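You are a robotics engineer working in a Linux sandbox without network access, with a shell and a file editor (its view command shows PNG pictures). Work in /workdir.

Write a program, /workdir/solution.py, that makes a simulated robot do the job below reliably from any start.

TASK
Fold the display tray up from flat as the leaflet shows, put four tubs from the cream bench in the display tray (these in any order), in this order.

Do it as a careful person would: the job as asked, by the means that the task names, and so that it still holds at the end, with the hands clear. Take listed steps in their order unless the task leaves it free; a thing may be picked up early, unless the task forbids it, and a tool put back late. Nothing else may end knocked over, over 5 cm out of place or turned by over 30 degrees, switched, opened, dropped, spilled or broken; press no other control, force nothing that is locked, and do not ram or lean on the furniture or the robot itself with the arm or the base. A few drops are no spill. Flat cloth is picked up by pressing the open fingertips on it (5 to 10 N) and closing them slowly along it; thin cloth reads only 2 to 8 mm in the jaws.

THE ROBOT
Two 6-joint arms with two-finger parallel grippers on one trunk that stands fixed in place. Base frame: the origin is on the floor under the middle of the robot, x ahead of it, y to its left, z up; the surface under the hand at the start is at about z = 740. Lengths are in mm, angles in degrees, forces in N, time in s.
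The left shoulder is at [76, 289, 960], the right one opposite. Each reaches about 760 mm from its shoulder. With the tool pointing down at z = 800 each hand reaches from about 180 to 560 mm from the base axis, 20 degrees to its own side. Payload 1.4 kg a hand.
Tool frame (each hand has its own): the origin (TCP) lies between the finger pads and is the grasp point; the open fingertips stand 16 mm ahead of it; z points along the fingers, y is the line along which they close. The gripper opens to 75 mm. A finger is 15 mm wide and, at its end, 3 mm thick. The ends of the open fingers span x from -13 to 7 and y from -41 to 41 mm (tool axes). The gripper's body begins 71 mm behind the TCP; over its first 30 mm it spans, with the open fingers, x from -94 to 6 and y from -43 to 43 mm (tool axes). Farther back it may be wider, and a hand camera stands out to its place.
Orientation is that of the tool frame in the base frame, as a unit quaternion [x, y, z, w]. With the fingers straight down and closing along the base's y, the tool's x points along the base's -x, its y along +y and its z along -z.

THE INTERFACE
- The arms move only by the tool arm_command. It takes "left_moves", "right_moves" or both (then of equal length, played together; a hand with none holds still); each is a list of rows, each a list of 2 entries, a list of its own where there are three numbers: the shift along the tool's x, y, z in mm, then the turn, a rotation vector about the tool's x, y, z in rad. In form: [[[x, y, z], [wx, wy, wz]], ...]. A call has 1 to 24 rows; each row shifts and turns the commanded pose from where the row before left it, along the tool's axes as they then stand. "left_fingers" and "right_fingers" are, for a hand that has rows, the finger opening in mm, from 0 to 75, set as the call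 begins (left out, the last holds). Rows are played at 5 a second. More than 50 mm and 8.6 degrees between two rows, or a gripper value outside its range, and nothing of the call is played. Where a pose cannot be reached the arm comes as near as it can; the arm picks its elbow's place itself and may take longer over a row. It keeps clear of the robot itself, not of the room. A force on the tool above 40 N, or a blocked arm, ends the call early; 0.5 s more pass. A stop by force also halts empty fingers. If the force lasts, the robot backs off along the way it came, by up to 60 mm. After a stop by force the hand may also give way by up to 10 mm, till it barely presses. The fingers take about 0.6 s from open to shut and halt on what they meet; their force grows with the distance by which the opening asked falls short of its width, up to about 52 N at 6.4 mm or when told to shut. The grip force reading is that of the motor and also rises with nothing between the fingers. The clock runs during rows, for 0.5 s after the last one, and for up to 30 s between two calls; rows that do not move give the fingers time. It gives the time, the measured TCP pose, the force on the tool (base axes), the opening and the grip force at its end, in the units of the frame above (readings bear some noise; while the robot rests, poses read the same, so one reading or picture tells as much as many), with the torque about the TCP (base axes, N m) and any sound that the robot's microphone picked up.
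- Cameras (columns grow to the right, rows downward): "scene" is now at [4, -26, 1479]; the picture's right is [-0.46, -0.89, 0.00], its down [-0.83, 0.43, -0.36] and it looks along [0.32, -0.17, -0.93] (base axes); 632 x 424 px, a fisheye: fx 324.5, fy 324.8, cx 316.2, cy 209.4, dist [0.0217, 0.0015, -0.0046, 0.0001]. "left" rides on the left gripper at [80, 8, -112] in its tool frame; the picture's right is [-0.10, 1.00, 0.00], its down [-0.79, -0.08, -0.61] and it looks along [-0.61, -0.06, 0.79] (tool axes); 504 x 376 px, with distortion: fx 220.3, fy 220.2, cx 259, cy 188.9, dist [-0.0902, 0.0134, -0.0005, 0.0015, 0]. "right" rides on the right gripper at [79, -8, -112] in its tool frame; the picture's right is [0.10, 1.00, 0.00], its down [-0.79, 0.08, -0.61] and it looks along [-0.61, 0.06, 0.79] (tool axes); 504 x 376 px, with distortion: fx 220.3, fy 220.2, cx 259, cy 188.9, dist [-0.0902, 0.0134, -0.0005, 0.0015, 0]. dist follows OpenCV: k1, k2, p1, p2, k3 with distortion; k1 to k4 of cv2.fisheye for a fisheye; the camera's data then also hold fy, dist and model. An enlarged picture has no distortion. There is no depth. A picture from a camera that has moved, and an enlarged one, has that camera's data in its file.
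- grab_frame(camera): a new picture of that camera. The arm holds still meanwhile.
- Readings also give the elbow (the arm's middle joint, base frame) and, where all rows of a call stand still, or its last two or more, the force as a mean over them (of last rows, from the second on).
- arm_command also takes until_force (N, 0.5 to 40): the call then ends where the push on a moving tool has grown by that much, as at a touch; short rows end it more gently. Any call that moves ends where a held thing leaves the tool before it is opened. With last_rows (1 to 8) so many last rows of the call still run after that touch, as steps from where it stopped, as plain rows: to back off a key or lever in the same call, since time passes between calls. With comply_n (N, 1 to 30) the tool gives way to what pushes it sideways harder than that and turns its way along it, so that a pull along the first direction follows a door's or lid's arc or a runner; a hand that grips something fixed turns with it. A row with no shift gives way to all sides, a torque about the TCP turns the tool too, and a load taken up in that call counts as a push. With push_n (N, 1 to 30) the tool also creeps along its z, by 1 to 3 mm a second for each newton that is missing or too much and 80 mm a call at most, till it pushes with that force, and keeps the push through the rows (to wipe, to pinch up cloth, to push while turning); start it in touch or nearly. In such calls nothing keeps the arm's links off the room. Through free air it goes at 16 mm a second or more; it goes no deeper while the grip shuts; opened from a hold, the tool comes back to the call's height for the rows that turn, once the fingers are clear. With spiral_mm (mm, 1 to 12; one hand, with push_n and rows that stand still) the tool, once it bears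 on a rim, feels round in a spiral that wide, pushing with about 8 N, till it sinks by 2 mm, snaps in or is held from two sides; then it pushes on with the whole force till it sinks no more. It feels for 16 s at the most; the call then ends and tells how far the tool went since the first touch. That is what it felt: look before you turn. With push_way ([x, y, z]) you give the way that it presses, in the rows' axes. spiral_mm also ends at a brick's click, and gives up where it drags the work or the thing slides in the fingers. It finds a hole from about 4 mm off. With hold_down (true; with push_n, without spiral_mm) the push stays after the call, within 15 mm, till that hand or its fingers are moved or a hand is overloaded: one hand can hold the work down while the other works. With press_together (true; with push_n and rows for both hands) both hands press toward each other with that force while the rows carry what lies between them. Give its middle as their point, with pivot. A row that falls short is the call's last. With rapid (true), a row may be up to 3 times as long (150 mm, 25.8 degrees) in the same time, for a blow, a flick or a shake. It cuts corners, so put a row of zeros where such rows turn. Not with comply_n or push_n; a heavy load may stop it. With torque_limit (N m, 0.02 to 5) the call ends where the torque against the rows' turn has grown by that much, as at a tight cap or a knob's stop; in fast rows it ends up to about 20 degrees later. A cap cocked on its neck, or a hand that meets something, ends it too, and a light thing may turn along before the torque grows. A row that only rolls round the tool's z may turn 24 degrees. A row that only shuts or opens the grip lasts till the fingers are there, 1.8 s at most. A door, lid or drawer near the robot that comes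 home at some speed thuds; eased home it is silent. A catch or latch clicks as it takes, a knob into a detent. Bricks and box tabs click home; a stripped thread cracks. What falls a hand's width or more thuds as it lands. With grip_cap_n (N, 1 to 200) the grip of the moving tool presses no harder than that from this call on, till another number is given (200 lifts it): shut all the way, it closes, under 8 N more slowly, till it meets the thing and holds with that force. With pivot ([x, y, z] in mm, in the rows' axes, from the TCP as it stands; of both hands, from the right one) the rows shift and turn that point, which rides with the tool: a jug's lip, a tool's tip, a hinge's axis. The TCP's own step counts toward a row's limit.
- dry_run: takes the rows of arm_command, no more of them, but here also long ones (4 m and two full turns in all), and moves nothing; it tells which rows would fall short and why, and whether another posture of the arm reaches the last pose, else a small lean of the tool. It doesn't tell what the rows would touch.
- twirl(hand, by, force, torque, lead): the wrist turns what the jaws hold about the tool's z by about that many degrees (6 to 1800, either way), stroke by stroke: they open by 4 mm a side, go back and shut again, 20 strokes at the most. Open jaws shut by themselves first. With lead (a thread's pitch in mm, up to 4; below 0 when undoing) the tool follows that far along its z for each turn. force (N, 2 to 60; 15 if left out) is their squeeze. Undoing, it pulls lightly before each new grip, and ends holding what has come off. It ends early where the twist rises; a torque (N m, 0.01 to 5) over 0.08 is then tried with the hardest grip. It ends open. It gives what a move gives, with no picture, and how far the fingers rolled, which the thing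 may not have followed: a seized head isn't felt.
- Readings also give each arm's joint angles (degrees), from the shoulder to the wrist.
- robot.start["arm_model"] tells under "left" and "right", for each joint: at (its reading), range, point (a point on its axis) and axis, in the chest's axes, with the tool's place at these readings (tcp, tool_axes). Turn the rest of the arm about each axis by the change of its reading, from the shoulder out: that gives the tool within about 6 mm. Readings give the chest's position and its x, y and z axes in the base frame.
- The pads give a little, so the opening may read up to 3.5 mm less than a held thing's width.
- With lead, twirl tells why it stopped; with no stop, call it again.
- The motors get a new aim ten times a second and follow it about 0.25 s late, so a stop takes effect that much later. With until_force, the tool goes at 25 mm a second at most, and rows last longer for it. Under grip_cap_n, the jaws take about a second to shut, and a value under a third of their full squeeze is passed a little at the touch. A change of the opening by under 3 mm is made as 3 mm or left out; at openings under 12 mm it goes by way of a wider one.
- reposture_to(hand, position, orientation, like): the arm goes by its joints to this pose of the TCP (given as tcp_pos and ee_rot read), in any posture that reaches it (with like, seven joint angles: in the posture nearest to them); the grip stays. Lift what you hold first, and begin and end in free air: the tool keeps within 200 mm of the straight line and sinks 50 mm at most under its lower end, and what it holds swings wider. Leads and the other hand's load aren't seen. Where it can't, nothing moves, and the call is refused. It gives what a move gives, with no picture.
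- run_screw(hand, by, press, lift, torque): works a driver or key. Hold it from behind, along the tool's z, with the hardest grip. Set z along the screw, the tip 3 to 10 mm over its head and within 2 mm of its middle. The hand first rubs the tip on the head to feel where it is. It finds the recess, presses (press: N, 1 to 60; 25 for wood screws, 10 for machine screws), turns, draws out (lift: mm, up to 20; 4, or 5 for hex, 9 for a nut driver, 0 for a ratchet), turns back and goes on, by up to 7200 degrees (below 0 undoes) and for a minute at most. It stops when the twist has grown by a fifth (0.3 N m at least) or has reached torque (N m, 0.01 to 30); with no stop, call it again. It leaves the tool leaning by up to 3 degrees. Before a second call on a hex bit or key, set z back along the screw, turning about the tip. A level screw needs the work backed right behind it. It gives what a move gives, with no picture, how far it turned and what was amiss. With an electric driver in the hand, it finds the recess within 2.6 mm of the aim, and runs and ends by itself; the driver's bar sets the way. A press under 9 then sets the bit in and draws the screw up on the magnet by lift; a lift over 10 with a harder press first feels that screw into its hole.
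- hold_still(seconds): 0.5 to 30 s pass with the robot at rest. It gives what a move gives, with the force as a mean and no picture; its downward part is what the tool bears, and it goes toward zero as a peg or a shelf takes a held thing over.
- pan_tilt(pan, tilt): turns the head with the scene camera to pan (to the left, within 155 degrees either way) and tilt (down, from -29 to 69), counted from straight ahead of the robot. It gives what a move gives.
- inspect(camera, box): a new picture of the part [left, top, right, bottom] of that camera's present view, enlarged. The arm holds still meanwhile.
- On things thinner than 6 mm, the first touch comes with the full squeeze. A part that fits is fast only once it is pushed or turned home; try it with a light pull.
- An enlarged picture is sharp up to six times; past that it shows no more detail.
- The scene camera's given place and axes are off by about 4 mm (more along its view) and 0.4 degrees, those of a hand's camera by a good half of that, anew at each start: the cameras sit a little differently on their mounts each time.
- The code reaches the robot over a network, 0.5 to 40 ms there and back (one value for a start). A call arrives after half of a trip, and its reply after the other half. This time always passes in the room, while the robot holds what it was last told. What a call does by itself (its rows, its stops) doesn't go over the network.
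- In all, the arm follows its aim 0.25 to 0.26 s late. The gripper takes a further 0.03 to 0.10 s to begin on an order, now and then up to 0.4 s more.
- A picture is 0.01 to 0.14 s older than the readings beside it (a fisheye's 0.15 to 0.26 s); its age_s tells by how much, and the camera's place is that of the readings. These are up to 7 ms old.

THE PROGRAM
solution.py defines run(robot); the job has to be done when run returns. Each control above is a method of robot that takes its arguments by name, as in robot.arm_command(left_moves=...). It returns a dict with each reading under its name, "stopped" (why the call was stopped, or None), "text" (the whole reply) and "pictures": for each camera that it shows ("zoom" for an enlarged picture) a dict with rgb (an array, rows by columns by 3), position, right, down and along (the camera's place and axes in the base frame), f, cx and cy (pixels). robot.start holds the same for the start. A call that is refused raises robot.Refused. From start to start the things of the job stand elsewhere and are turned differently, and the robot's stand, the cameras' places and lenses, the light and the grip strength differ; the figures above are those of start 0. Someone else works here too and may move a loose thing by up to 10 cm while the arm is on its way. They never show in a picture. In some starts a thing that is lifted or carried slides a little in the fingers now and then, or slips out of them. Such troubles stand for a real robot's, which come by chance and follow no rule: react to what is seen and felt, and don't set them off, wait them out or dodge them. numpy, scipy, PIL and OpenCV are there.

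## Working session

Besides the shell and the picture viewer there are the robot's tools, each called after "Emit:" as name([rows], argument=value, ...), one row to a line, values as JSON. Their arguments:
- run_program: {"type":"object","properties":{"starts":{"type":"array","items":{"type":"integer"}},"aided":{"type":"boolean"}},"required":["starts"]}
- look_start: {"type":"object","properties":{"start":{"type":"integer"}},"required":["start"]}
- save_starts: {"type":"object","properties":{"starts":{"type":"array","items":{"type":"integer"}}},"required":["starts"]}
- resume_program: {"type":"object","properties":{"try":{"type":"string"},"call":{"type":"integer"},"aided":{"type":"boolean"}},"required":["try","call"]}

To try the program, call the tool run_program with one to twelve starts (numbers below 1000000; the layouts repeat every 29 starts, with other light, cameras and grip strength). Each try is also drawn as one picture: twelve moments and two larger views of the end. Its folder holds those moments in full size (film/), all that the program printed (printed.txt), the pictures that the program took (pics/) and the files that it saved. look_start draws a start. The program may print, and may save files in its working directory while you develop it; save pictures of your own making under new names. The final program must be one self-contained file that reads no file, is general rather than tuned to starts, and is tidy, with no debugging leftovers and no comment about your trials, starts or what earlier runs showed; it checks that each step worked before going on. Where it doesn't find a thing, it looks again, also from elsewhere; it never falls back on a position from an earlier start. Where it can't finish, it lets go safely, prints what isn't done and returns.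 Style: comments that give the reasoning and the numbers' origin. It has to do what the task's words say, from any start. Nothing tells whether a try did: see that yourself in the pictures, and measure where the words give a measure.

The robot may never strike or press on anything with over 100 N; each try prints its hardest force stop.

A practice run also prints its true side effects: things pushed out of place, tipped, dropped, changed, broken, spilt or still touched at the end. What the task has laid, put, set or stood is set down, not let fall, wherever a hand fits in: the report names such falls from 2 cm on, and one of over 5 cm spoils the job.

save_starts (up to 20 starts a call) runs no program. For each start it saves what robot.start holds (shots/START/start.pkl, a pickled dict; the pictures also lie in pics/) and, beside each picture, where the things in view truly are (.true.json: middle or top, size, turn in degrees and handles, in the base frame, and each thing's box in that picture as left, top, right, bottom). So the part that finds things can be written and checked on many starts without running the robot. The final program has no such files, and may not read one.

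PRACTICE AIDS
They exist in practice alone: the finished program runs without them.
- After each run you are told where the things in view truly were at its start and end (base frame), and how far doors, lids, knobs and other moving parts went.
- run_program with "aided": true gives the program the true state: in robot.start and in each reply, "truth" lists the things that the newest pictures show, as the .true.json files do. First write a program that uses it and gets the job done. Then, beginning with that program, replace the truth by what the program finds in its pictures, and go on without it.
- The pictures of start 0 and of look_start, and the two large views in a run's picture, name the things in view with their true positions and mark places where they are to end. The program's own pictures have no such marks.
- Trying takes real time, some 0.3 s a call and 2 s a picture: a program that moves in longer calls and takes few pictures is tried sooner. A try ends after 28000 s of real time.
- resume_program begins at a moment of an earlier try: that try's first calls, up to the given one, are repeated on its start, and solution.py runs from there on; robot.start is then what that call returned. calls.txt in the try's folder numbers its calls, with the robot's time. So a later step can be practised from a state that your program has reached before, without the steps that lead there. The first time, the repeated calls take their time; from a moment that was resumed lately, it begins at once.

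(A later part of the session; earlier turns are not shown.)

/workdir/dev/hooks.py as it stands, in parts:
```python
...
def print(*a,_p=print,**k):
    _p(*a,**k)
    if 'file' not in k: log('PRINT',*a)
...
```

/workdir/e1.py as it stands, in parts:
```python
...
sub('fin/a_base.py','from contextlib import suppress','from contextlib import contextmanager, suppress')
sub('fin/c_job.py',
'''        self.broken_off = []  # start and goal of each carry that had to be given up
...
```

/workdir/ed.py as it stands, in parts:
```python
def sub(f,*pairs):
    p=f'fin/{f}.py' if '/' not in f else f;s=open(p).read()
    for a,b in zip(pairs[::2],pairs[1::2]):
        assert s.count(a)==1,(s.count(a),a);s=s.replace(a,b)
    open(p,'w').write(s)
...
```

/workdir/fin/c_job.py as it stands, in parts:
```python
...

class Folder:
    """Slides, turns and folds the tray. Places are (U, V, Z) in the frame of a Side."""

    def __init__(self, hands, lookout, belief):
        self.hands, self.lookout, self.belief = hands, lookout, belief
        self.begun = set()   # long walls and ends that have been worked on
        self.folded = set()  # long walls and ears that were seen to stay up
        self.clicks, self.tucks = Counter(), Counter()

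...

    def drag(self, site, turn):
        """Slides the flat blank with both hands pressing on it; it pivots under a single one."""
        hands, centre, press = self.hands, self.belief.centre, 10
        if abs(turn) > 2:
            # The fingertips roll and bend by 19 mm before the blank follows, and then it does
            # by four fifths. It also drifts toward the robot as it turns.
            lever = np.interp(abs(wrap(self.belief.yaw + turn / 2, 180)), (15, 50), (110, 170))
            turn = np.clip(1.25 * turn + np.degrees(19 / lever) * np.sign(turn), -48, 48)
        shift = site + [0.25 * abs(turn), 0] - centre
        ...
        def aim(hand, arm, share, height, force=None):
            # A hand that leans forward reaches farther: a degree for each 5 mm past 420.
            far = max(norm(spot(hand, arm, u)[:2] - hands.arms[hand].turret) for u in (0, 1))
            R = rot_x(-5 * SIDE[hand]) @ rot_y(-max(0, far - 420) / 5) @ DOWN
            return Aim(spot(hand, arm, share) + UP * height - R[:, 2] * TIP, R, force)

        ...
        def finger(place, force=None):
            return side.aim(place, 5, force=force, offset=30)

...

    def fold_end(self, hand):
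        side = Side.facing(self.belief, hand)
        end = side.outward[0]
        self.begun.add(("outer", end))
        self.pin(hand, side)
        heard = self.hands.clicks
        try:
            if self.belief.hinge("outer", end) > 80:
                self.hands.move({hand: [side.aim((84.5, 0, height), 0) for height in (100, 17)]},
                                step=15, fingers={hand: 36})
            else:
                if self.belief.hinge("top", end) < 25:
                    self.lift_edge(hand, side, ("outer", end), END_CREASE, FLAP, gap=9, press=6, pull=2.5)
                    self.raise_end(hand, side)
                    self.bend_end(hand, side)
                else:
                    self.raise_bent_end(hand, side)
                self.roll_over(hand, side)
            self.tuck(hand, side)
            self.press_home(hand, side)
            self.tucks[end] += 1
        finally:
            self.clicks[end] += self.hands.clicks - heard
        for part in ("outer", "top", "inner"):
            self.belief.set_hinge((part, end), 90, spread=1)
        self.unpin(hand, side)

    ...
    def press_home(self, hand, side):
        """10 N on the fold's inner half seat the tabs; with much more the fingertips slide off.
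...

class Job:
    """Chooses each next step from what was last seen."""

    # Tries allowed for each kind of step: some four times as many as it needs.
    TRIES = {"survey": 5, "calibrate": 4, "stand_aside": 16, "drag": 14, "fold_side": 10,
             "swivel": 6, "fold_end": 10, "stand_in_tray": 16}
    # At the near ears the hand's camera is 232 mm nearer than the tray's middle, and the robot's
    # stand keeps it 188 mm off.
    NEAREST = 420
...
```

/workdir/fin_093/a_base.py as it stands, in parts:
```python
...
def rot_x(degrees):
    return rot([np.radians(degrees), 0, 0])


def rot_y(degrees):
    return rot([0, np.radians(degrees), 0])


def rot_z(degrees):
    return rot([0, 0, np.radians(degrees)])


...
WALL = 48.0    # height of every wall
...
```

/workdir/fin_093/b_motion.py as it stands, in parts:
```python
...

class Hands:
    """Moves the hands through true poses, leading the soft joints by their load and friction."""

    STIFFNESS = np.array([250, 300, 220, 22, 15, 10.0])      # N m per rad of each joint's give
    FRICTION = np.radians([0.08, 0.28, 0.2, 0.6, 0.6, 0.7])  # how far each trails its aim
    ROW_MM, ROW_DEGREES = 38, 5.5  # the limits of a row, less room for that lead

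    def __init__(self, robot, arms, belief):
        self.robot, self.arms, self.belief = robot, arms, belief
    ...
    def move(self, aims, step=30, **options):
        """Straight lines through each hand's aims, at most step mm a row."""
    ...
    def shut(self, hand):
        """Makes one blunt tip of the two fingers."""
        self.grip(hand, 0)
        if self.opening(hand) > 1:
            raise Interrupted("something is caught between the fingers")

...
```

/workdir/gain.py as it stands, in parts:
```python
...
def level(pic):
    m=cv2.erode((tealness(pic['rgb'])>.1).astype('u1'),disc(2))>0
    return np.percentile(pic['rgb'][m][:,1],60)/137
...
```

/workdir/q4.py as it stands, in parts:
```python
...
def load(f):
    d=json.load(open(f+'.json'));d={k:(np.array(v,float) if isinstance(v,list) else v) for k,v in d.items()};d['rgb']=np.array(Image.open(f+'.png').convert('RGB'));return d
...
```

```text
truly, at the end (base frame, mm): display tray middle [444.0, -2.0, 741.0], turned 91.0 degrees; tub middle [476.0, -41.0, 783.0], turned -100.0 degrees; display tray inside top [440.0, -2.0, 743.0], turned 91.0 degrees; tub middle [406.0, 40.0, 783.0], turned -84.0 degrees; tub middle [404.0, -29.0, 783.0], turned -124.0 degrees; tub middle [474.0, 30.0, 783.0], turned -12.0 degrees; display tray right back ear middle [397.0, 83.0, 765.0], turned to 89.7 degrees (shut 90.0, open 0.0); display tray left back ear middle [400.0, -88.0, 765.0], turned to 89.7 degrees (shut 90.0, open 0.0); display tray right wall top middle [442.0, 83.0, 790.0], turned to 86.9 degrees (shut 90.0, open 0.0); display tray left wall top middle [445.0, -87.0, 790.0], turned to 86.5 degrees (shut 90.0, open 0.0); display tray right outer wall middle [442.0, 87.0, 766.0], turned to 89.4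 degrees (shut 90.0, open 0.0); display tray right inner wall middle [442.0, 80.0, 766.0], turned to 92.2 degrees (shut 90.0, open 0.0)
truly, parts that move: display tray left back ear turns from 90 (shut) to 0 (open) degrees: 0 at the start, -77.7 to 162 on the way, 89.7 at the end; display tray right back ear turns from 90 (shut) to 0 (open) degrees: 0 at the start, -77.7 to 164.4 on the way, 89.7 at the end; display tray left inner wall turns from 90 (shut) to 0 (open) degrees: 0 at the start, 0 to 111.2 on the way, 92.6 at the end; display tray left wall top turns from 90 (shut) to 0 (open) degrees: 0 at the start, -0.2 to 99.8 on the way, 86.5 at the end; display tray left outer wall turns from 90 (shut) to 0 (open) degrees: 0 at the start, -0.1 to 92.5 on the way, 89.4 at the end; display tray back wall turns from 90 (shut) to 0 (open) degrees: 0 at the start, -0.1 to 160.9 on the way, 89.4 at the end; display tray right outer wall turns from 90 (shut) to 0 (open) degrees: 0 at the start, 0 to 90.6 on the way, 89.4 at the end; display tray right wall top turns from 90 (shut) to 0 (open) degrees: 0 at the start, -0.9 to 100 on the way, 86.9 at the end
Done: the tray is folded and locked, and the four tubs stand in it.

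start 40034: the program ran to its end; ended at 614 s after 408 calls; force stops 0; side effects: none; picture: runs/095_start40034/film.png
truly, at the start (base frame, mm): display tray middle [444.0, 29.0, 741.0], turned 95.0 degrees; tub middle [372.0, 295.0, 780.0], turned -91.0 degrees; display tray inside top [440.0, 28.0, 743.0], turned 95.0 degrees; tub middle [352.0, -309.0, 780.0], turned -106.0 degrees; tub middle [566.0, 321.0, 780.0], turned -130.0 degrees; tub middle [571.0, -208.0, 780.0], turned -108.0 degrees; display tray right inner wall middle [430.0, 195.0, 741.0], turned to 0.0 degrees (shut 90.0, open 0.0); display tray right wall top middle [433.0, 168.0, 741.0], turned to 0.0 degrees (shut 90.0, open 0.0); display tray right back ear middle [330.0, 141.0, 741.0], turned to 0.0 degrees (shut 90.0, open 0.0); display tray right outer wall middle [435.0, 141.0, 741.0], turned to 0.0 degrees (shut 90.0, open 0.0); display tray left back ear middle [349.0, -101.0, 741.0], turned to 0.0 degrees (shut 90.0, open 0.0); display tray right front ear middle [538.0, 158.0, 741.0], turned to 0.0 degrees (shut 90.0, open 0.0); display tray back wall middle [338.0, 20.0, 741.0], turned to 0.0 degrees (shut 90.0, open 0.0); display tray left wall top middle [455.0, -111.0, 741.0], turned to 0.0 degrees (shut 90.0, open 0.0); display tray left inner wall middle [457.0, -138.0, 741.0], turned to 0.0 degrees (shut 90.0, open 0.0); display tray left outer wall middle [452.0, -84.0, 741.0], turned to 0.0 degrees (shut 90.0, open 0.0)
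truly, at the end (base frame, mm): display tray middle [446.0, -4.0, 741.0], turned -89.0 degrees; tub middle [478.0, -44.0, 783.0], turned -87.0 degrees; display tray inside top [450.0, -4.0, 743.0], turned -89.0 degrees; tub middle [409.0, 36.0, 783.0], turned -69.0 degrees; tub middle [481.0, 37.0, 783.0], turned 153.0 degrees; tub middle [409.0, -39.0, 783.0], turned -100.0 degrees; display tray right front ear middle [402.0, -89.0, 765.0], turned to 89.7 degrees (shut 90.0, open 0.0); display tray right wall top middle [447.0, -89.0, 790.0], turned to 90.3 degrees (shut 90.0, open 0.0); display tray left front ear middle [400.0, 81.0, 765.0], turned to 89.7 degrees (shut 90.0, open 0.0)
truly, parts that move: display tray right inner wall turns from 90 (shut) to 0 (open) degrees: 0 at the start, 0 to 112.6 on the way, 88.8 at the end; display tray right wall top turns from 90 (shut) to 0 (open) degrees: 0 at the start, -0.2 to 99.2 on the way, 90.3 at the end; display tray right back ear turns from 90 (shut) to 0 (open) degrees: 0 at the start, -78.8 to 161.8 on the way, 89.6 at the end; display tray right outer wall turns from 90 (shut) to 0 (open) degrees: 0 at the start, 0 to 92.4 on the way, 89.4 at the end; display tray left back ear turns from 90 (shut) to 0 (open) degrees: 0 at the start, -78.8 to 167.9 on the way, 89.7 at the end; display tray right front ear turns from 90 (shut) to 0 (open) degrees: 0 at the start, -78.4 to 160.6 on the way, 89.7 at the end; display tray back wall turns from 90 (shut) to 0 (open) degrees: 0 at the start, -0.1 to 161.2 on the way, 89.4 at the end; display tray left wall top turns from 90 (shut) to 0 (open) degrees: 0 at the start, -0.4 to 99.9 on the way, 89.7 at the end
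Done: the tray is folded and locked, and the four tubs stand in it.

start 40035: the program ran to its end; ended at 543 s after 356 calls; force stops 0; side effects: none; picture: runs/095_start40035/film.png
truly, at the start (base frame, mm): display tray middle [403.0, -2.0, 741.0], turned 68.0 degrees; tub middle [292.0, 317.0, 780.0], turned -66.0 degrees; display tray inside top [399.0, 0.0, 743.0], turned 68.0 degrees; tub middle [468.0, -287.0, 780.0], turned -93.0 degrees; tub middle [276.0, -301.0, 780.0], turned -72.0 degrees; tub middle [265.0, 232.0, 780.0], turned -94.0 degrees; display tray back wall middle [305.0, 39.0, 741.0], turned to 0.0 degrees (shut 90.0, open 0.0); display tray right back ear middle [352.0, 150.0, 741.0], turned to 0.0 degrees (shut 90.0, open 0.0); display tray right outer wall middle [445.0, 102.0, 741.0], turned to 0.0 degrees (shut 90.0, open 0.0); display tray right wall top middle [456.0, 128.0, 741.0], turned to 0.0 degrees (shut 90.0, open 0.0); display tray left wall top middle [349.0, -131.0, 741.0], turned to 0.0 degrees (shut 90.0, open 0.0); display tray left inner wall middle [339.0, -156.0, 741.0], turned to 0.0 degrees (shut 90.0, open 0.0); display tray left outer wall middle [360.0, -106.0, 741.0], turned to 0.0 degrees (shut 90.0, open 0.0); display tray right inner wall middle [466.0, 153.0, 741.0], turned to 0.0 degrees (shut 90.0, open 0.0); display tray left back ear middle [260.0, -74.0, 741.0], turned to 0.0 degrees (shut 90.0, open 0.0); display tray left front ear middle [453.0, -154.0, 741.0], turned to 0.0 degrees (shut 90.0, open 0.0)
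truly, at the end (base frame, mm): display tray middle [436.0, 80.0, 741.0], turned -90.0 degrees; tub middle [398.0, 113.0, 783.0], turned -54.0 degrees; display tray inside top [440.0, 81.0, 743.0], turned -90.0 degrees; tub middle [468.0, 116.0, 783.0], turned -116.0 degrees; tub middle [470.0, 40.0, 783.0], turned -18.0 degrees; tub middle [399.0, 39.0, 783.0], turned -87.0 degrees; display tray left front ear middle [390.0, 165.0, 765.0], turned to 89.7 degrees (shut 90.0, open 0.0); display tray left wall top middle [435.0, 166.0, 789.0], turned to 92.6 degrees (shut 90.0, open 0.0); display tray left outer wall middle [435.0, 169.0, 766.0], turned to 89.4 degrees (shut 90.0, open 0.0); display tray left inner wall middle [435.0, 162.0, 766.0], turned to 86.5 degrees (shut 90.0, open 0.0); display tray front wall middle [354.0, 80.0, 766.0], turned to 89.4 degrees (shut 90.0, open 0.0)
truly, parts that move: display tray back wall turns from 90 (shut) to 0 (open) degrees: 0 at the start, -0.1 to 161.3 on the way, 89.4 at the end; display tray right back ear turns from 90 (shut) to 0 (open) degrees: 0 at the start, -78.8 to 165.8 on the way, 89.6 at the end; display tray right outer wall turns from 90 (shut) to 0 (open) degrees: 0 at the start, 0 to 92 on the way, 89.4 at the end; display tray right wall top turns from 90 (shut) to 0 (open) degrees: 0 at the start, 0 to 99.2 on the way, 87.6 at the end; display tray left wall top turns from 90 (shut) to 0 (open) degrees: 0 at the start, 0 to 99.8 on the way, 92.6 at the end; display tray left inner wall turns from 90 (shut) to 0 (open) degrees: 0 at the start, 0 to 110.1 on the way, 86.5 at the end; display tray left outer wall turns from 90 (shut) to 0 (open) degrees: 0 at the start, 0 to 90.5 on the way, 89.4 at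 the end; display tray right inner wall turns from 90 (shut) to 0 (open) degrees: 0 at the start, 0 to 111 on the way, 91.5 at the end
Done: the tray is folded and locked, and the four tubs stand in it.
```

```bash
cd /workdir && python3 - <<'E'
s=open('fin/c_job.py').read()
i=s.index('    def fold_end');j=s.index('class Job')
print(s[i:j])
E
grep -nE "tuck|press_home|STEP.*fold_end" runs/095_start40030/log.txt | cut -c1-200
```

```text
    def fold_end(self, hand):
        side = Side.facing(self.belief, hand)
        end = side.outward[0]
        self.begun.add(("outer", end))
        self.pin(hand, side)
        heard = self.hands.clicks
        try:
            if self.belief.hinge("outer", end) > 80:
                self.hands.move({hand: [side.aim((84.5, 0, height), 0) for height in (100, 17)]},
                                step=15, fingers={hand: 36})
            else:
                if self.belief.hinge("top", end) < 25:
                    self.lift_edge(hand, side, ("outer", end), END_CREASE, FLAP, gap=9, press=6, pull=2.5)
                    self.raise_end(hand, side)
                    self.bend_end(hand, side)
                else:
                    self.raise_bent_end(hand, side)
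                self.roll_over(hand, side)
            self.tuck(hand, side)
            self.press_home(hand, side)
            self.tucks[end] += 1
        finally:
            self.clicks[end] += self.hands.clicks - heard
        for part in ("outer", "top", "inner"):
            self.belief.set_hinge((part, end), 90, spread=1)
        self.unpin(hand, side)

    def raise_end(self, hand, side):
        """Scoops up the whole end flap, as a long wall, till it stands against the ears."""
        pivot = np.array([END_CREASE, 0, CARD / 2])

        def at(angle, force):
            scoop = FLAP * toward(angle) - 12 * toward(65) + 6 * toward(-25)
            push = 78 * toward(angle) + 4 * toward(angle - 90)
            share = np.clip((angle - 55) / 25, 0, 1)
            return side.aim(pivot + scoop + (push - scoop) * share, np.interp(angle, (50, 90), (25, 50)),
                            force=force * toward(angle + 90))

        self.hands.shut(hand)
        self.hands.move({hand: [side.aim((212, 0, 100), 25), side.aim((208, 0, 20), 25)]})
        self.hands.move({hand: [side.aim((202, 0, 6.5), 25), at(10, 0)]}, step=8)
        self.hands.move({hand: [at(angle, 2.5) for angle in np.linspace(15, 90, 12)]}, step=12)

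    # An end is rolled with the fingers 40 mm apart and leaning outward by 50 degrees. The upper
    # one then lies on the inner wall, and the lower one keeps the outer wall from swinging out.

    def bend_end(self, hand, side):
        """The fingers part while the upper one keeps its spot on the flap and bends it inward."""
        fold = np.array([86, 0, WALL + CARD])
        arc = [side.aim(fold + 28 * toward(a) + 4 * toward(a - 90), 50, force=8 * toward(a + 90), offset=-20)
               for a in range(95, 146, 10)]
        self.hands.move({hand: arc}, step=38, fingers={hand: 40})
        # That has pushed the ears in by 20 degrees, and the flap would trap them there. So it is
        # drawn outward on its way down, which lets them spring back under the top strip.
        for angle, lean in ((74, 25), (78, 5)):
            self.insist(hand, side, self.propping(side, angle, lean, 40, push=-2), hold=21)

    @staticmethod
    def propping(side, angle, lean, opening, push=5):
        """The lower finger against the outer wall, when that stands at this angle."""
        place = [END_CREASE, 0, CARD / 2] + 38 * toward(angle) + 2 * toward(angle - 90)
        return side.aim(place, lean, force=push * toward(angle + 90), offset=opening / 2)

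    def raise_bent_end(self, hand, side):
        """An end that has sprung back half rolled would only crumple under a push from above.

        So the wide open fingers straddle it, and the lower one stands the outer wall up."""
        outer = self.belief.hinge("outer", side.outward[0])
        beside = [END_CREASE, 0, CARD / 2] + WALL * toward(outer) + 10 * toward(-50)
        self.hands.move({hand: [side.aim(beside + up * toward(40), 50, offset=37.5) for up in (70, -8)]},
                        step=20, fingers={hand: 75})
        self.hands.move({hand: [self.propping(side, a, 50, 75) for a in np.linspace(outer, 89, 6)]}, step=6)
        for opening in (63, 51, 40):
            self.insist(hand, side, self.propping(side, 88, 50, opening), hold=21, fingers={hand: opening})

    def roll_over(self, hand, side):
        """The hand rights itself about the lower fingertip, then sweeps the inner wall down.

        The fingers grip the card so well that a pinch at a wide angle would lock and pull
        the top strip open. So they close only as fast as the inner wall comes round."""
        self.insist(hand, side, self.propping(side, 86, 0, 40, push=3.5), hold=21)
        # The holder eases off, lest the two hands work against each other through the tray.
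        for opening, place, force in ((34, (61, 0, 25), (3, 0, -3)), (26, (68, 0, 17), (4, 0, -3))):
            self.insist(hand, side, side.aim(place, 0, force=force, offset=-opening / 2),
                        step=6, fingers={hand: opening})
            if side.place_of(self.hands.pose(hand))[2] > place[2] + 10:
                raise Interrupted("the inner wall has jammed on the ears")

    def insist(self, hand, side, aims, hold=12, **options):
        """Card that brushes both fingers counts as held, and its leaving them stops both hands."""
        for _ in range(3):
            with suppress(Slipped):
                return self.hands.move({hand: aims, OTHER[hand]: self.pinning(side, hold)}, **options)
        raise Interrupted("the end wall keeps slipping from the fingers")

    def tuck(self, hand, side):
        """Pinches the two walls together, then strokes down till the tabs click into their slots."""
        hands, heard = self.hands, self.hands.clicks
        for squeeze in (19, 24, 19, 28):
            # Outer wall, ear and inner wall make 9.5 mm, and the grip grows by 8 N for each mm
            # that the opening falls short of that. 40 N drag the tabs over the base to their slots.
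            self.insist(hand, side, [side.aim((84.5, 0, 17), 0)] * 5, fingers={hand: 4.3})
            if not 6 < hands.opening(hand) < 12:
                raise Interrupted("the end wall did not close over the ears")
            # The gripper locks itself, so it has to let go before it can hold more lightly.
            u, _, z = side.place_of(hands.pose(hand))
            with suppress(Slipped):
                hands.grip(hand, 13, rows=3)
            hands.grip(hand, 0, force=squeeze, rows=3)
            # Under a push of about the grip, the outer finger slides down its wall, and the
            # inner one takes its wall along.
            for down in (squeeze - 6, squeeze):
                if hands.opening(hand) < 9.9 and hands.clicks < heard + 2:
                    hands.move({hand: [side.aim((u, 0, z - 3), 0, force=(0, 0, -down))] * 2}, step=5)
            hands.move({hand: side.aim(side.place_of(hands.pose(hand)), 0)}, step=5)
            with suppress(Slipped):
                hands.grip(hand, 26)
            if hands.clicks >= heard + 2:
                break
            self.insist(hand, side, side.aim((84.5, 0, 17), 0), step=8)
        self.insist(hand, side, side.aim((84, 0, 100), 0), step=15)

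    def press_home(self, hand, side):
        """10 N on the fold's inner half seat the tabs; with much more the fingertips slide off.

        The fold is only 9 mm wide, so they step inward across it till they sink past it."""
        hands = self.hands
        hands.shut(hand)
        hands.move({hand: side.aim((87, 0, 80), 0)})
        for u in (87, 84.5, 82):
            hands.move({hand: side.aim((u, 0, 59), 0)}, step=12)
            hands.move({hand: [side.aim((u, 0, WALL + 4), 0, force=(0, 0, -f)) for f in (2, 6, 10, 10)]},
                       step=4)
            if u < 87 and side.place_of(hands.pose(hand))[2] < WALL - 1:
                break
            hands.move({hand: side.aim((u, 0, 59), 0)}, step=12)
        hands.move({hand: [side.aim((u, 0, 62), 0), side.aim((100, 0, 110), 5)]}, step=15)


# ---------------------------------------------------------------- the job


204:STEP 208 t 324 real 609 fold_end right site [430.   0.]
235: 235   365 tuck        r [85.3 -1.3 19.4] L [0 0] e [ 0.8 -1.2  2.3] F [-2  8  2] w 8.5 36.6
236: 235   365 tuck        l [10.5 -4.1  4. ] L [25 -1] e [-14.2  -1.1  17.4] F [ 1  0 13] w 0.0 40.8
237: 236   366 tuck        r [84.2 -1.2 18.9] L [1 0] e [-0.2 -1.2  1.7] F [-2  5  0] w 12.9 1.9
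238: 237   368 tuck        r [85.2 -1.2 19.2] L [0 0] e [ 0.7 -1.2  2.1] F [-2  8  0] w 8.9 20.3
239: 238   369 tuck        r [88.1 -1.  16.6] L [0 0] e [ 0.8 -3.6 11.1] F [-1  1 18] w 8.9 20.5
240: 239   370 tuck        r [87.1 -1.9 14.8] L [0 0] e [-1.1 -5.5 14.4] F [ 0 -1 22] w 8.9 21.3 heard: click, click
241: 240   372 tuck        r [86.7 -2.4 17.9] L [0 0] e [-0.4 -0.5  3. ] F [-2  6  1] w 8.9 21.4
242: 241   373 tuck        r [87.7 -4.2 18. ] L [0 0] e [ 0.6 -2.2  3.2] F [-1  3  1] w 25.9 0.0
243: 242   374 tuck        r [ 84.4  -1.2 100.9] L [0 0] e [ 0.4 -1.1  0.9] F [ 0  0 -2] w 25.9 0.1
244: 242   374 tuck        l [10.4 -4.   4. ] L [25 -1] e [-14.2  -1.   17.4] F [ 0 -1 13] w 0.0 40.7
245: 243   376 press_home  r [ 85.1  -3.  102.5] L [0 0] e [ 1.1 -2.8  2.6] F [ 1  0 -2] w 0.0 40.3
246: 244   376 press_home  r [89.  -3.9 82.1] L [ 0 -1] e [ 1.9 -3.6  2.2] F [ 0 -1  1] w 0.0 40.6
247: 245   377 press_home  r [87.  -2.5 61.3] L [ 0 -1] e [-0.  -2.3  2.3] F [ 1 -1  2] w 0.0 40.8
248: 246   379 press_home  r [88.1 -1.3 50.2] L [0 0] e [-0.1 -3.8  6.7] F [-1  3 13] w 0.0 40.6
249: 247   380 press_home  r [87.1 -1.9 59.4] L [0 0] e [ 0.1 -1.8  0.4] F [-1  1 -3] w 0.0 40.9
250: 248   381 press_home  r [84.  -2.8 60.2] L [ 0 -1] e [-0.5 -2.6  1.3] F [ 3 -7  0] w 0.0 41.3
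251: 249   382 press_home  r [85.4 -1.7 50.5] L [0 0] e [-0.3 -4.1  7. ] F [ 1  0 14] w 0.0 41.0
252: 250   383 press_home  r [84.3 -1.  59. ] L [0 0] e [-0.2 -0.9  0. ] F [ 0  1 -2] w 0.0 40.2
253: 251   384 press_home  r [82.6 -2.7 59.9] L [ 0 -1] e [ 0.6 -2.4  1. ] F [ 3 -5  0] w 0.0 40.7
254: 252   386 press_home  r [81.7 -0.9 48.9] L [0 0] e [-1.6 -3.3  5.5] F [ 3 -4  8] w 0.0 41.0
255: 253   387 press_home  r [81.  -0.9 60.2] L [0 0] e [-0.9 -0.8  1.2] F [ 0  1 -2] w 0.0 40.5
256: 254   388 press_home  r [101.5  -1.9 111.4] L [5 0] e [ 1.4 -1.8  1.5] F [-3  6  0] w 0.0 41.0
261:STEP 259 t 395 real 740 fold_end left site [430.   0.]
301: 294   446 tuck        l [85.6 -1.7 19. ] L [0 0] e [ 1.1 -1.6  2. ] F [ 4 -7  1] w 8.9 35.3
302: 294   446 tuck        r [11.2 -1.7  2.7] L [25  0] e [-11.6  -0.8  14.2] F [-2  2  7] w 0.0 39.9
303: 295   447 tuck        l [84.6 -0.3 19. ] L [0 0] e [ 0.1 -0.2  2. ] F [ 2 -3  1] w 12.6 0.3
304: 296   449 tuck        l [85.6 -0.7 19.2] L [0 0] e [ 1.1 -0.7  2.2] F [0 2 2] w 8.9 26.3
305: 297   450 tuck        l [88.7 -0.5 15.8] L [-1  0] e [-2.1 -0.4 10.9] F [ 2 -1 21] w 8.9 25.9 heard: click, click
306: 298   451 tuck        l [88.6 -0.2 18.8] L [0 0] e [-0.1  0.3  3. ] F [-2  2  2] w 8.9 25.7
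307: 299   452 tuck        l [88.8 -1.5 18.9] L [0 0] e [ 0.1 -1.   3.1] F [ 1 -3  0] w 25.9 0.1
308: 300   454 tuck        l [81.7  0.5 99.2] L [1 0] e [-2.1  0.5 -0.7] F [ 0  1 -1] w 25.9 0.1
309: 300   454 tuck        r [11.3 -1.7  2.7] L [25  0] e [-11.5  -0.8  14.2] F [-1  2  6] w 0.0 40.7
310: 301   455 press_home  l [ 81.9  -1.  102.6] L [0 0] e [-2.  -0.9  2.6] F [ 2 -3 -2] w 0.0 40.4
311: 302   456 press_home  l [86.8 -3.  80.8] L [ 0 -1] e [-0.2 -2.9  0.9] F [ 0 -1  1] w 0.0 41.2
312: 303   457 press_home  l [85.9 -1.4 59.6] L [0 0] e [-1.  -1.3  0.7] F [1 0 2] w 0.0 40.7
313: 304   458 press_home  l [87.1 -0.9 51.4] L [0 0] e [-3.4 -1.3  8.2] F [ 0 -1 17] w 0.0 40.8
314: 305   459 press_home  l [85.9 -1.  59. ] L [0 0] e [-1.  -0.9  0.1] F [ 0  0 -2] w 0.0 40.5
315: 306   460 press_home  l [83.1 -0.6 59.7] L [0 0] e [-1.3 -0.5  0.7] F [ 4 -6 -1] w 0.0 40.4
316: 307   462 press_home  l [85.2 -2.4 51.5] L [0 0] e [-2.9 -2.8  8.3] F [-1  3 18] w 0.0 40.8
317: 308   463 press_home  l [83.4 -1.8 60.3] L [0 0] e [-1.  -1.8  1.4] F [-4  6 -1] w 0.0 41.4
318: 309   464 press_home  l [80.  -1.  59.4] L [0 0] e [-1.9 -0.9  0.5] F [ 4 -5  1] w 0.0 41.1
319: 310   465 press_home  l [82.4 -1.8 49.2] L [0 0] e [-3.2 -2.3  6. ] F [-3  5 14] w 0.0 41.2
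320: 311   466 press_home  l [80.5 -0.5 59. ] L [0 0] e [-1.4 -0.4  0.1] F [ 1  0 -2] w 0.0 41.1
321: 312   468 press_home  l [100.4  -2.  109.1] L [5 0] e [ 0.4 -2.  -0.9] F [-3  6  0] w 0.0 40.8
```

```bash
cd /workdir && python3 - <<'E'
s=open('fin/b_motion.py').read()
print(s[s.index('class Hands'):])
s=open('fin/c_job.py').read()
i=s.index('class Folder');j=s.index('    def drag')
print(s[i:j])
E
grep -n "def pin" -A22 fin/c_job.py | head -70
```

```text
class Hands:
    """Moves the hands through true poses, leading the soft joints by their load and friction."""

    STIFFNESS = np.array([250, 300, 220, 22, 15, 10.0])      # N m per rad of each joint's give
    FRICTION = np.radians([0.08, 0.28, 0.2, 0.6, 0.6, 0.7])  # how far each trails its aim
    ROW_MM, ROW_DEGREES = 38, 5.5  # the limits of a row, less room for that lead

    def __init__(self, robot, arms, belief):
        self.robot, self.arms, self.belief = robot, arms, belief
        self.reply = robot.start
        self.clicks = 0
        self.meant, self.sent, self.lead = {}, {}, {}
        self.adrift = set(HANDS)  # whose commanded pose is known only to within the joints' give
        for hand in HANDS:
            self.count_from(hand, self.reading(hand))

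    def count_from(self, hand, pose):
        """Rows are relative, so the commanded pose has to be tracked here."""
        self.meant[hand] = self.sent[hand] = pose
        self.lead[hand] = np.zeros(6)

    def reading(self, hand):
        return (np.array(self.reply[hand + "_tcp_pos"], float),
                Rotation.from_quat(self.reply[hand + "_ee_rot"]).as_matrix())

    def pose(self, hand):
        return self.belief.true_pose(hand, *self.reading(hand))

    def opening(self, hand):
        return self.reply[hand + "_gripper_width"]

    def command_for(self, hand, aim):
        """The joints are springs: to push, the command lies beyond the pose by their give."""
        arm = self.arms[hand]
        p, R = self.belief.reading_for(hand, aim.p, aim.R)
        q = arm.solve(p, R)
        if aim.force is None or q is None:
            return p, R
        torque = arm.jacobian(q).T @ np.r_[aim.force, np.cross(R @ aim.at, aim.force)] / 1000
        return arm.pose(q + torque / self.STIFFNESS)

    def reaches(self, hand, aims, spare=2):
        return all(self.arms[hand].slack(*self.command_for(hand, aim)) > spare for aim in aims)

    def nimble(self, hand, aim):
        """With its elbow bent by less than 44 degrees, the arm trails its aim by up to 20 mm."""
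        q = self.arms[hand].solve(*self.command_for(hand, aim))
        return q is not None and q[2] > np.radians(44)

    def drawn_in(self, hand, aim):
        """The aim itself, or else the nearest one toward the turret that the arm reaches."""
        inward = np.r_[unit(self.arms[hand].turret - aim.p[:2]), 0]
        aims = (Aim(aim.p + inward * mm, aim.R) for mm in range(0, 100, 5))
        return next((nearer for nearer in aims if self.reaches(hand, [nearer], 0)), aim)

    def row(self, hand, pose):
        arm = self.arms[hand]
        before, after = arm.solve(*self.meant[hand]), arm.solve(*pose)
        self.meant[hand] = pose
        if before is not None and after is not None:
            self.lead[hand] = np.clip(self.lead[hand] + 2 * (after - before),
                                      -self.FRICTION, self.FRICTION)
            pose = arm.pose(after + self.lead[hand])
        (p, R), self.sent[hand] = self.sent[hand], pose
        return [(R.T @ (pose[0] - p)).tolist(), rotvec(R.T @ pose[1]).tolist()]

    def play(self, paths, fingers=None, **options):
        """Plays one commanded pose a row; a hand whose path has ended waits for the other."""
        options.update({hand + "_fingers": opening for hand, opening in (fingers or {}).items()})
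        length = max(map(len, paths.values()))
        for first in range(0, length, 24):
            before = dict(self.meant), dict(self.sent), dict(self.lead)
            rows = {hand + "_moves": [self.row(hand, path[min(i, len(path) - 1)])
                                      for i in range(first, min(first + 24, length))]
                    for hand, path in paths.items()}
            try:
                self.reply = self.robot.arm_command(**rows, **options)
            except self.robot.Refused as refusal:
                self.meant, self.sent, self.lead = before
                raise Interrupted(f"refused: {refusal}") from None
            self.clicks += self.reply["text"].count("click")
            if self.reply["stopped"] or "out of reach" in self.reply["text"]:
                # A stop sets the commanded pose of either hand, moving or not, to where it is.
                for hand in HANDS:
                    self.count_from(hand, self.reading(hand))
                self.adrift = set(HANDS)
                reason = self.reply["stopped"] or "a pose is out of reach"
                if "left the tool" in reason:
                    raise Slipped(reason)
                raise (Touched if "force" in reason else Interrupted)(reason)

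    def move(self, aims, step=30, **options):
        """Straight lines through each hand's aims, at most step mm a row."""
        paths = {}
        for hand, stops in aims.items():
            paths[hand] = path = []
            p, R = self.meant[hand]
            for aim in [stops] if isinstance(stops, Aim) else stops:
                p1, R1 = self.command_for(hand, aim)
                if self.arms[hand].solve(p1, R1) is None:  # the arm would tilt the hand far off
                    raise Interrupted(f"the {hand} hand cannot get to {aim.p.round()}")
                count = 1 + int(max(norm(p1 - p) / step, degrees_between(R, R1) / self.ROW_DEGREES))
                path += [(p + (p1 - p) * u, R @ rot(rotvec(R.T @ R1) * u))
                         for u in np.arange(1, count + 1) / count]
                p, R = p1, R1
        self.play(paths, **options)

    def swing(self, aims, **options):
        """Through free air in joint space, where no limit can lie between two reachable poses."""
        paths = {}
        for hand, aim in aims.items():
            arm = self.arms[hand]
            if not self.reaches(hand, [aim], 0):
                raise Interrupted(f"the {hand} hand cannot get to {aim.p.round()}")
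            if hand in self.adrift:
                self.settle(hand)
            q0, q1 = arm.solve(*self.meant[hand]), arm.solve(*self.command_for(hand, aim))
            if q0 is None:
                q0 = np.radians(self.reply[hand + "_joint angles"])[Arm.JOINTS]
            tenths = [arm.pose(q) for q in np.linspace(q0, q1, 11)]
            pace = max(max(norm(a[0] - b[0]) / self.ROW_MM, degrees_between(a[1], b[1]) / self.ROW_DEGREES)
                       for a, b in zip(tenths, tenths[1:]))
            paths[hand] = [arm.pose(q) for q in np.linspace(q0, q1, int(10 * pace) + 2)[1:]]
        self.play(paths, **options)

    def grip(self, hand, opening, force=200, rows=1):
        self.play({hand: [self.meant[hand]] * rows}, {hand: opening}, grip_cap_n=force)

    def shut(self, hand):
        """Makes one blunt tip of the two fingers."""
        self.grip(hand, 0)
        if self.opening(hand) > 1:
            raise Interrupted("something is caught between the fingers")

    def settle(self, hand):
        """Sends the hand, in free air, to where it is: the commanded pose is then known exactly."""
        p, R = self.reading(hand)
        with suppress(self.robot.Refused):
            self.reply = self.robot.reposture_to(
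                hand=hand, position=p.tolist(), orientation=Rotation.from_matrix(R).as_quat().tolist(),
                like=list(self.reply[hand + "_joint angles"]))
            self.count_from(hand, (p, R))
            self.adrift.remove(hand)


class Side:
    """One side of the tray: U points outward through it, V along it, and Z up from the bench."""

    def __init__(self, belief, outward, sign, stretch=0):
        self.belief, self.outward, self.sign, self.stretch = belief, np.array(outward), sign, stretch
        self.along = np.cross(self.outward, [0, 0, 1]) * sign

    @classmethod
    def facing(cls, belief, hand):
        """The side that faces this hand, with V pointing away from the robot."""
        outward = max([(1, 0, 0), (-1, 0, 0), (0, 1, 0), (0, -1, 0)],
                      key=lambda axis: (rot_z(belief.yaw) @ axis)[1] * SIDE[hand])
        # Upright, a hand serves a tray up to 500 mm from its turret. Each degree of lean
        # toward the robot adds 3 mm to that, as the wrist is 180 mm from the fingertips.
        distance = max(norm(belief.centre - arm.turret) for arm in belief.arms.values())
        return cls(belief, outward, SIDE[hand], max(distance - 500, 0) / 3)

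    @property
    def axes(self):
        return rot_z(self.belief.yaw) @ np.c_[self.outward, self.along, UP]

    def point(self, *place):
        return on_bench(self.belief.centre) + self.axes @ place

    def aim(self, place, lean, back=0, force=None, offset=0):
        """Fingertips at this place, closing along U, with the hand's camera on the -V side.

        The hand leans outward by lean and toward -V by back. The offset moves the working
        point outward from between the fingertips, onto one finger."""
        A = self.axes @ rot_y(lean) @ rot_x(back + self.stretch)
        y, z = A[:, 0] * self.sign, -A[:, 2]
        R, at = np.c_[np.cross(y, z), y, z], np.array([0, offset * self.sign, TIP])
        return Aim(self.point(*place) - R @ at, R, None if force is None else self.axes @ force, at)

    def place_of(self, pose, offset=0):
        p, R = pose
        return self.axes.T @ (p + R @ [0, offset * self.sign, TIP] - self.point(0, 0, 0))

class Folder:
    """Slides, turns and folds the tray. Places are (U, V, Z) in the frame of a Side."""

    def __init__(self, hands, lookout, belief):
        self.hands, self.lookout, self.belief = hands, lookout, belief
        self.begun = set()   # long walls and ends that have been worked on
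        self.folded = set()  # long walls and ears that were seen to stay up
        self.clicks, self.tucks = Counter(), Counter()

    @property
    def firm(self):
        """The parts that should be up. For an end both tabs were heard to go home, or else it
        has been tucked twice: with its tabs out, it would not stay shut."""
        ends = {("outer", end) for end in (-1, 1) if self.clicks[end] >= 2 or self.tucks[end] >= 2}
        return ends | (self.folded & self.begun)

    def stands(self, *part):
        return part in self.firm and self.belief.hinge(*part) > 65


556:    def pinning(side, press=21, outward=0):
557-        return side.aim((-10, 0, CARD + 1), -25, force=(outward, 0, -press))
558-
559:    def pin(self, hand, side):
560-        hands, holder = self.hands, OTHER[hand]
561-        hands.swing({holder: side.aim((-10, 0, 95), -25)}, fingers={holder: 0})
562-        self.lookout.confirm_tray(holder)
563-        hands.move({holder: side.aim((-10, 0, 12), -25)})
564-        hands.move({holder: [self.pinning(side, 2), self.pinning(side)]}, step=6)
565-        height = side.place_of(hands.pose(holder))[2]
566-        if height > 12 or hands.reply[holder + "_ft_force"][2] < 14:
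567-            raise Interrupted("the holding hand does not press on the base")
568-        self.belief.feel_height(holder, height, CARD - 3.3)  # the slanting fingers bend by 3.3 mm
569-        hands.swing({hand: side.aim((150, 0, 110), 5)}, fingers={hand: 60})
570-        self.lookout.confirm_tray(hand)
571-
572-    def unpin(self, hand, side):
573-        self.hands.move({OTHER[hand]: side.aim((-10, 0, 8), -25)}, step=8)
574-        self.hands.move({OTHER[hand]: side.aim((-20, 0, 100), -25)})
575-
576-    def lift_edge(self, hand, side, name, crease, length, gap, press, pull):
577-        """Nothing gets under flat card: a fingertip presses on its edge and lifts it by friction.
578-
579-        The panel springs back to a third or so of that, which leaves a gap for the next stroke."""
580-        hands, edge = self.hands, crease + length
581-
```

```bash
cd /workdir && cp -r fin fin_095 && python3 - <<'E'
from ed import *
sub('fin/b_motion.py','''    def aim(self, place, lean, back=0, force=None, offset=0):''','''    def aim(self, place, lean, back=0, force=None, offset=0, twist=0):''',
'''        point outward from between the fingertips, onto one finger."""
        A = self.axes @ rot_y(lean) @ rot_x(back + self.stretch)''','''        point outward from between the fingertips, onto one finger. The twist swings the
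        camera outward round the fingers."""
        A = self.axes @ rot_y(lean) @ rot_x(back + self.stretch) @ rot_z(twist)''')
s=open('fin/c_job.py').read()
i=s.index('    def press_home');j=s.index('\n\n# ---------------------------------------------------------------- the job')
s=s[:i]+'''    def press_home(self, hand, side):
        """The tabs click a millimetre short of home, where the fold still slopes outward.

        Turned across it, the flat fingertips (15 mm) span the fold (10 mm) and press it level."""
        def over_fold(height, press=0):
            return side.aim((83, 0, height), 0, force=(0, 0, -press), twist=90)

        hands = self.hands
        hands.shut(hand)
        hands.move({hand: over_fold(90)})
        hands.move({hand: over_fold(59)}, step=12)
        for press in (2, 6, 10, 14, 18, 22):
            hands.move({hand: over_fold(WALL + 4, press)}, step=4)
        hands.move({hand: over_fold(62)}, step=15)
        hands.move({hand: side.aim((100, 0, 110), 5)})
'''+s[j:]
open('fin/c_job.py','w').write(s)
E
python3 mk.py from=095_start40030:208 trace=press_home stop=stand_in_tray && python3 - <<'E'
import pickle,glob
f=sorted(glob.glob('shots/*/start.pkl'))[0]
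d=pickle.load(open(f,'rb'))
for j in d['arm_model']['right']['joints'] if 'joints' in d['arm_model']['right'] else []: print(j)
print(d['arm_model']['right'].keys())
E
```

```text
dict_keys(['at', 'range', 'point', 'axis', 'slides', 'tcp', 'tool_axes'])
```

Emit:
resume_program(try="095_start40030", call=208, aided=true)

```text
start 40030: the program ran to its end; ended at 490 s after 141 calls; force stops 0; side effects: none; picture: runs/096_start40030/film.png
truly, at the start (base frame, mm): display tray middle [474.0, -71.0, 741.0], turned -91.0 degrees; tub middle [500.0, -453.0, 780.0], turned -55.0 degrees; display tray inside top [478.0, -71.0, 743.0], turned -91.0 degrees; tub middle [509.0, 251.0, 780.0], turned -120.0 degrees; tub middle [405.0, 200.0, 780.0], turned -88.0 degrees; tub middle [389.0, -304.0, 780.0], turned -128.0 degrees; display tray right front ear middle [367.0, -190.0, 741.0], turned to 0.0 degrees (shut 90.0, open 0.0); display tray right wall top middle [471.0, -211.0, 741.0], turned to 0.0 degrees (shut 90.0, open 0.0); display tray right inner wall middle [470.0, -238.0, 741.0], turned to 0.0 degrees (shut 90.0, open 0.0); display tray left front ear middle [372.0, 53.0, 741.0], turned to 0.0 degrees (shut 90.0, open 0.0); display tray right outer wall middle [472.0, -184.0, 741.0], turned to 0.0 degrees (shut 90.0, open 0.0); display tray front wall middle [368.0, -69.0, 741.0], turned to 0.0 degrees (shut 90.0, open 0.0); display tray left wall top middle [477.0, 69.0, 741.0], turned to 0.0 degrees (shut 90.0, open 0.0); display tray left outer wall middle [476.0, 41.0, 741.0], turned to 0.0 degrees (shut 90.0, open 0.0); display tray left inner wall middle [478.0, 96.0, 741.0], turned to 0.0 degrees (shut 90.0, open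 0.0); display tray right back ear middle [576.0, -195.0, 741.0], turned to 0.0 degrees (shut 90.0, open 0.0)
truly, at the end (base frame, mm): display tray middle [427.0, -12.0, 741.0], turned -90.0 degrees; tub middle [394.0, -368.0, 780.0], turned -138.0 degrees; display tray inside top [431.0, -12.0, 743.0], turned -90.0 degrees; tub middle [407.0, 354.0, 780.0], turned -63.0 degrees; tub middle [512.0, 353.0, 780.0], turned -108.0 degrees; tub middle [500.0, -453.0, 780.0], turned -55.0 degrees; display tray left front ear middle [382.0, 73.0, 765.0], turned to 89.7 degrees (shut 90.0, open 0.0); display tray right front ear middle [382.0, -97.0, 765.0], turned to 89.7 degrees (shut 90.0, open 0.0); display tray left wall top middle [427.0, 73.0, 789.0], turned to 92.2 degrees (shut 90.0, open 0.0); display tray right wall top middle [427.0, -97.0, 790.0], turned to 90.1 degrees (shut 90.0, open 0.0)
truly, parts that move: display tray right front ear turns from 90 (shut) to 0 (open) degrees: 0 at the start, -77.7 to 160 on the way, 89.7 at the end; display tray right wall top turns from 90 (shut) to 0 (open) degrees: 0 at the start, -0.2 to 99.7 on the way, 90.1 at the end; display tray right inner wall turns from 90 (shut) to 0 (open) degrees: 0 at the start, 0 to 112.5 on the way, 89 at the end; display tray left front ear turns from 90 (shut) to 0 (open) degrees: 0 at the start, -77 to 161.3 on the way, 89.7 at the end; display tray right outer wall turns from 90 (shut) to 0 (open) degrees: 0 at the start, -0.1 to 92.7 on the way, 89.4 at the end; display tray front wall turns from 90 (shut) to 0 (open) degrees: 0 at the start, -0.1 to 160.9 on the way, 89.4 at the end; display tray left wall top turns from 90 (shut) to 0 (open) degrees: 0 at the start, -0.2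 to 100 on the way, 92.2 at the end; display tray left outer wall turns from 90 (shut) to 0 (open) degrees: 0 at the start, -0.1 to 90.5 on the way, 89.4 at the end
```

```bash
cd /workdir && grep -E "press_home" runs/096_start40030/log.txt | cut -c1-170
```

```text
 253   385 press_home  r [ 83.2  -1.4 104.6] L [0 0] e [-0.7 -1.2  4.6] F [ 2 -5 -1] w 0.0 40.2
   SNAP 0 press_home (427,-13,741|-90) bw=88 fw=88 lbe=83 lfe=81 rbe=90 rfe=90 riw=99 row=90 rwt=80
 255   389 press_home  r [82.6 -2.9 90.4] L [ 0 -1] e [-0.3 -2.8  0.5] F [-3  7 -1] w 0.0 41.0
   SNAP 1 press_home (427,-13,741|-90) bw=88 fw=88 lbe=83 lfe=81 rbe=90 rfe=90 riw=99 row=90 rwt=80
 257   390 press_home  r [82.8 -3.4 60. ] L [ 0 -1] e [-0.2 -3.2  1.1] F [0 0 1] w 0.0 41.2
   SNAP 2 press_home (427,-13,741|-90) bw=88 fw=88 lbe=83 lfe=81 rbe=90 rfe=90 riw=99 row=90 rwt=80
 259   392 press_home  r [82.  -2.5 51.7] L [0 0] e [-0.3 -1.9  1.4] F [ 1 -1  3] w 0.0 41.1
   SNAP 3 press_home (427,-13,741|-90) bw=88 fw=88 lbe=83 lfe=81 rbe=90 rfe=90 riw=99 row=90 rwt=80
 261   392 press_home  r [82.2 -2.7 51.1] L [ 0 -1] e [ 1.  -1.   4.4] F [-2  2 10] w 0.0 41.6
   SNAP 4 press_home (427,-13,741|-90) bw=88 fw=88 lbe=83 lfe=81 rbe=90 rfe=90 riw=99 row=90 rwt=80
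 263   393 press_home  r [82.3 -2.9 50.7] L [ 0 -1] e [ 2.1 -0.   7.4] F [ 3 -3 12] w 0.0 40.7
   SNAP 5 press_home (427,-13,741|-90) bw=88 fw=88 lbe=83 lfe=81 rbe=90 rfe=90 riw=99 row=90 rwt=80
 265   394 press_home  r [82.2 -3.1 49.3] L [ 0 -1] e [3.1 0.8 9.4] F [-2  2 16] w 0.0 41.0
   SNAP 6 press_home (427,-13,741|-90) bw=88 fw=88 lbe=83 lfe=81 rbe=90 rfe=90 riw=92 row=89 rwt=87
 267   395 press_home  r [82.2 -3.5 48.8] L [ 0 -1] e [ 4.2  1.6 12.3] F [-2  3 19] w 0.0 40.7
   SNAP 7 press_home (427,-13,741|-90) bw=88 fw=88 lbe=83 lfe=81 rbe=90 rfe=90 riw=89 row=89 rwt=90
 269   396 press_home  r [83.6 -4.6 47.4] L [ 0 -1] e [ 6.6  1.6 14.3] F [-1  2 24] w 0.0 40.6
   SNAP 8 press_home (427,-13,741|-90) bw=88 fw=88 lbe=83 lfe=81 rbe=90 rfe=90 riw=89 row=89 rwt=90
 271   397 press_home  r [83.4 -1.9 63.4] L [0 0] e [ 0.4 -1.9  1.4] F [-1  1 -2] w 0.0 40.8
   SNAP 9 press_home (427,-13,741|-90) bw=88 fw=88 lbe=83 lfe=81 rbe=90 rfe=90 riw=89 row=89 rwt=90
 273   401 press_home  r [101.2  -1.  110.1] L [5 0] e [ 1.1 -0.8  0.2] F [-3  7  0] w 0.0 40.9
   SNAP 10 press_home (427,-13,741|-90) bw=88 fw=88 lbe=83 lfe=81 rbe=90 rfe=90 riw=89 row=89 rwt=90
 322   468 press_home  l [ 81.5  -1.8 101.2] L [0 0] e [-2.4 -1.7  1.3] F [-4  7 -1] w 0.0 40.8
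   SNAP 11 press_home (427,-12,741|-90) bw=89 fw=89 lbe=90 liw=98 low=90 lwt=81 rfe=90 riw=89 row=89 rwt=90
 324   472 press_home  l [81.6 -1.5 87.4] L [ 0 -1] e [-1.4 -1.4 -2.6] F [-3  5  0] w 0.0 40.9
   SNAP 12 press_home (427,-12,741|-90) bw=89 fw=89 lbe=90 liw=98 low=90 lwt=81 rfe=90 riw=89 row=89 rwt=90
 326   473 press_home  l [82.1 -1.6 57.8] L [0 0] e [-0.9 -1.5 -1.2] F [ 1 -1  2] w 0.0 40.6
   SNAP 13 press_home (427,-12,741|-90) bw=89 lbe=90 lfe=90 liw=98 low=90 lwt=81 rfe=90 riw=89 row=89 rwt=90
 328   474 press_home  l [82.5 -0.8 53.5] L [0 0] e [-0.3 -0.   3.2] F [-2  2 14] w 0.0 40.7
   SNAP 14 press_home (427,-12,741|-90) bw=89 lbe=90 lfe=90 liw=98 low=90 lwt=82 rfe=90 riw=89 row=89 rwt=90
 330   475 press_home  l [83.3 -0.7 52.8] L [0 0] e [0.7 1.6 5.9] F [ 2 -4 14] w 0.0 40.7
   SNAP 15 press_home (427,-12,741|-90) bw=89 lbe=90 lfe=90 liw=97 low=90 lwt=82 rfe=90 riw=89 row=89 rwt=90
 332   476 press_home  l [83.5 -0.6 51.6] L [0 0] e [1.3 3.4 8.1] F [-1 -1 16] w 0.0 41.0
   SNAP 16 press_home (427,-12,741|-90) bw=89 lbe=90 lfe=90 liw=92 low=89 lwt=87 rfe=90 riw=89 row=89 rwt=90
 334   477 press_home  l [83.7 -1.  50.6] L [0 0] e [ 1.8  4.6 10.5] F [ 0 -2 22] w 0.0 40.6
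   SNAP 17 press_home (427,-12,741|-90) bw=89 lbe=90 lfe=90 liw=89 low=89 lwt=90 rfe=90 riw=89 row=89 rwt=90
 336   478 press_home  l [83.7 -2.1 49.5] L [0 0] e [ 2.1  5.1 12.7] F [-1 -1 27] w 0.0 41.2
   SNAP 18 press_home (427,-12,741|-90) bw=89 lbe=90 lfe=90 liw=88 low=89 lwt=91 rfe=90 riw=89 row=89 rwt=90
 338   478 press_home  l [84.8 -3.2 48.4] L [-1  0] e [ 3.4  5.7 14.9] F [-3  2 28] w 0.0 40.7
   SNAP 19 press_home (427,-12,741|-90) bw=89 lbe=90 lfe=90 liw=87 low=89 lwt=92 rfe=90 riw=89 row=89 rwt=90
 340   480 press_home  l [84.9  1.3 61.2] L [0 0] e [ 1.9  1.3 -0.9] F [-2  1 -3] w 0.0 40.5
   SNAP 20 press_home (427,-12,741|-90) bw=89 lbe=90 lfe=90 liw=87 low=89 lwt=92 rfe=90 riw=89 row=89 rwt=90
 342   484 press_home  l [ 99.2   0.4 109.3] L [5 0] e [-0.8  0.4 -0.7] F [-4  6  0] w 0.0 40.9
   SNAP 21 press_home (427,-12,741|-90) bw=89 fw=89 lbe=90 liw=87 low=89 lwt=92 rfe=90 riw=89 row=89 rwt=90
```

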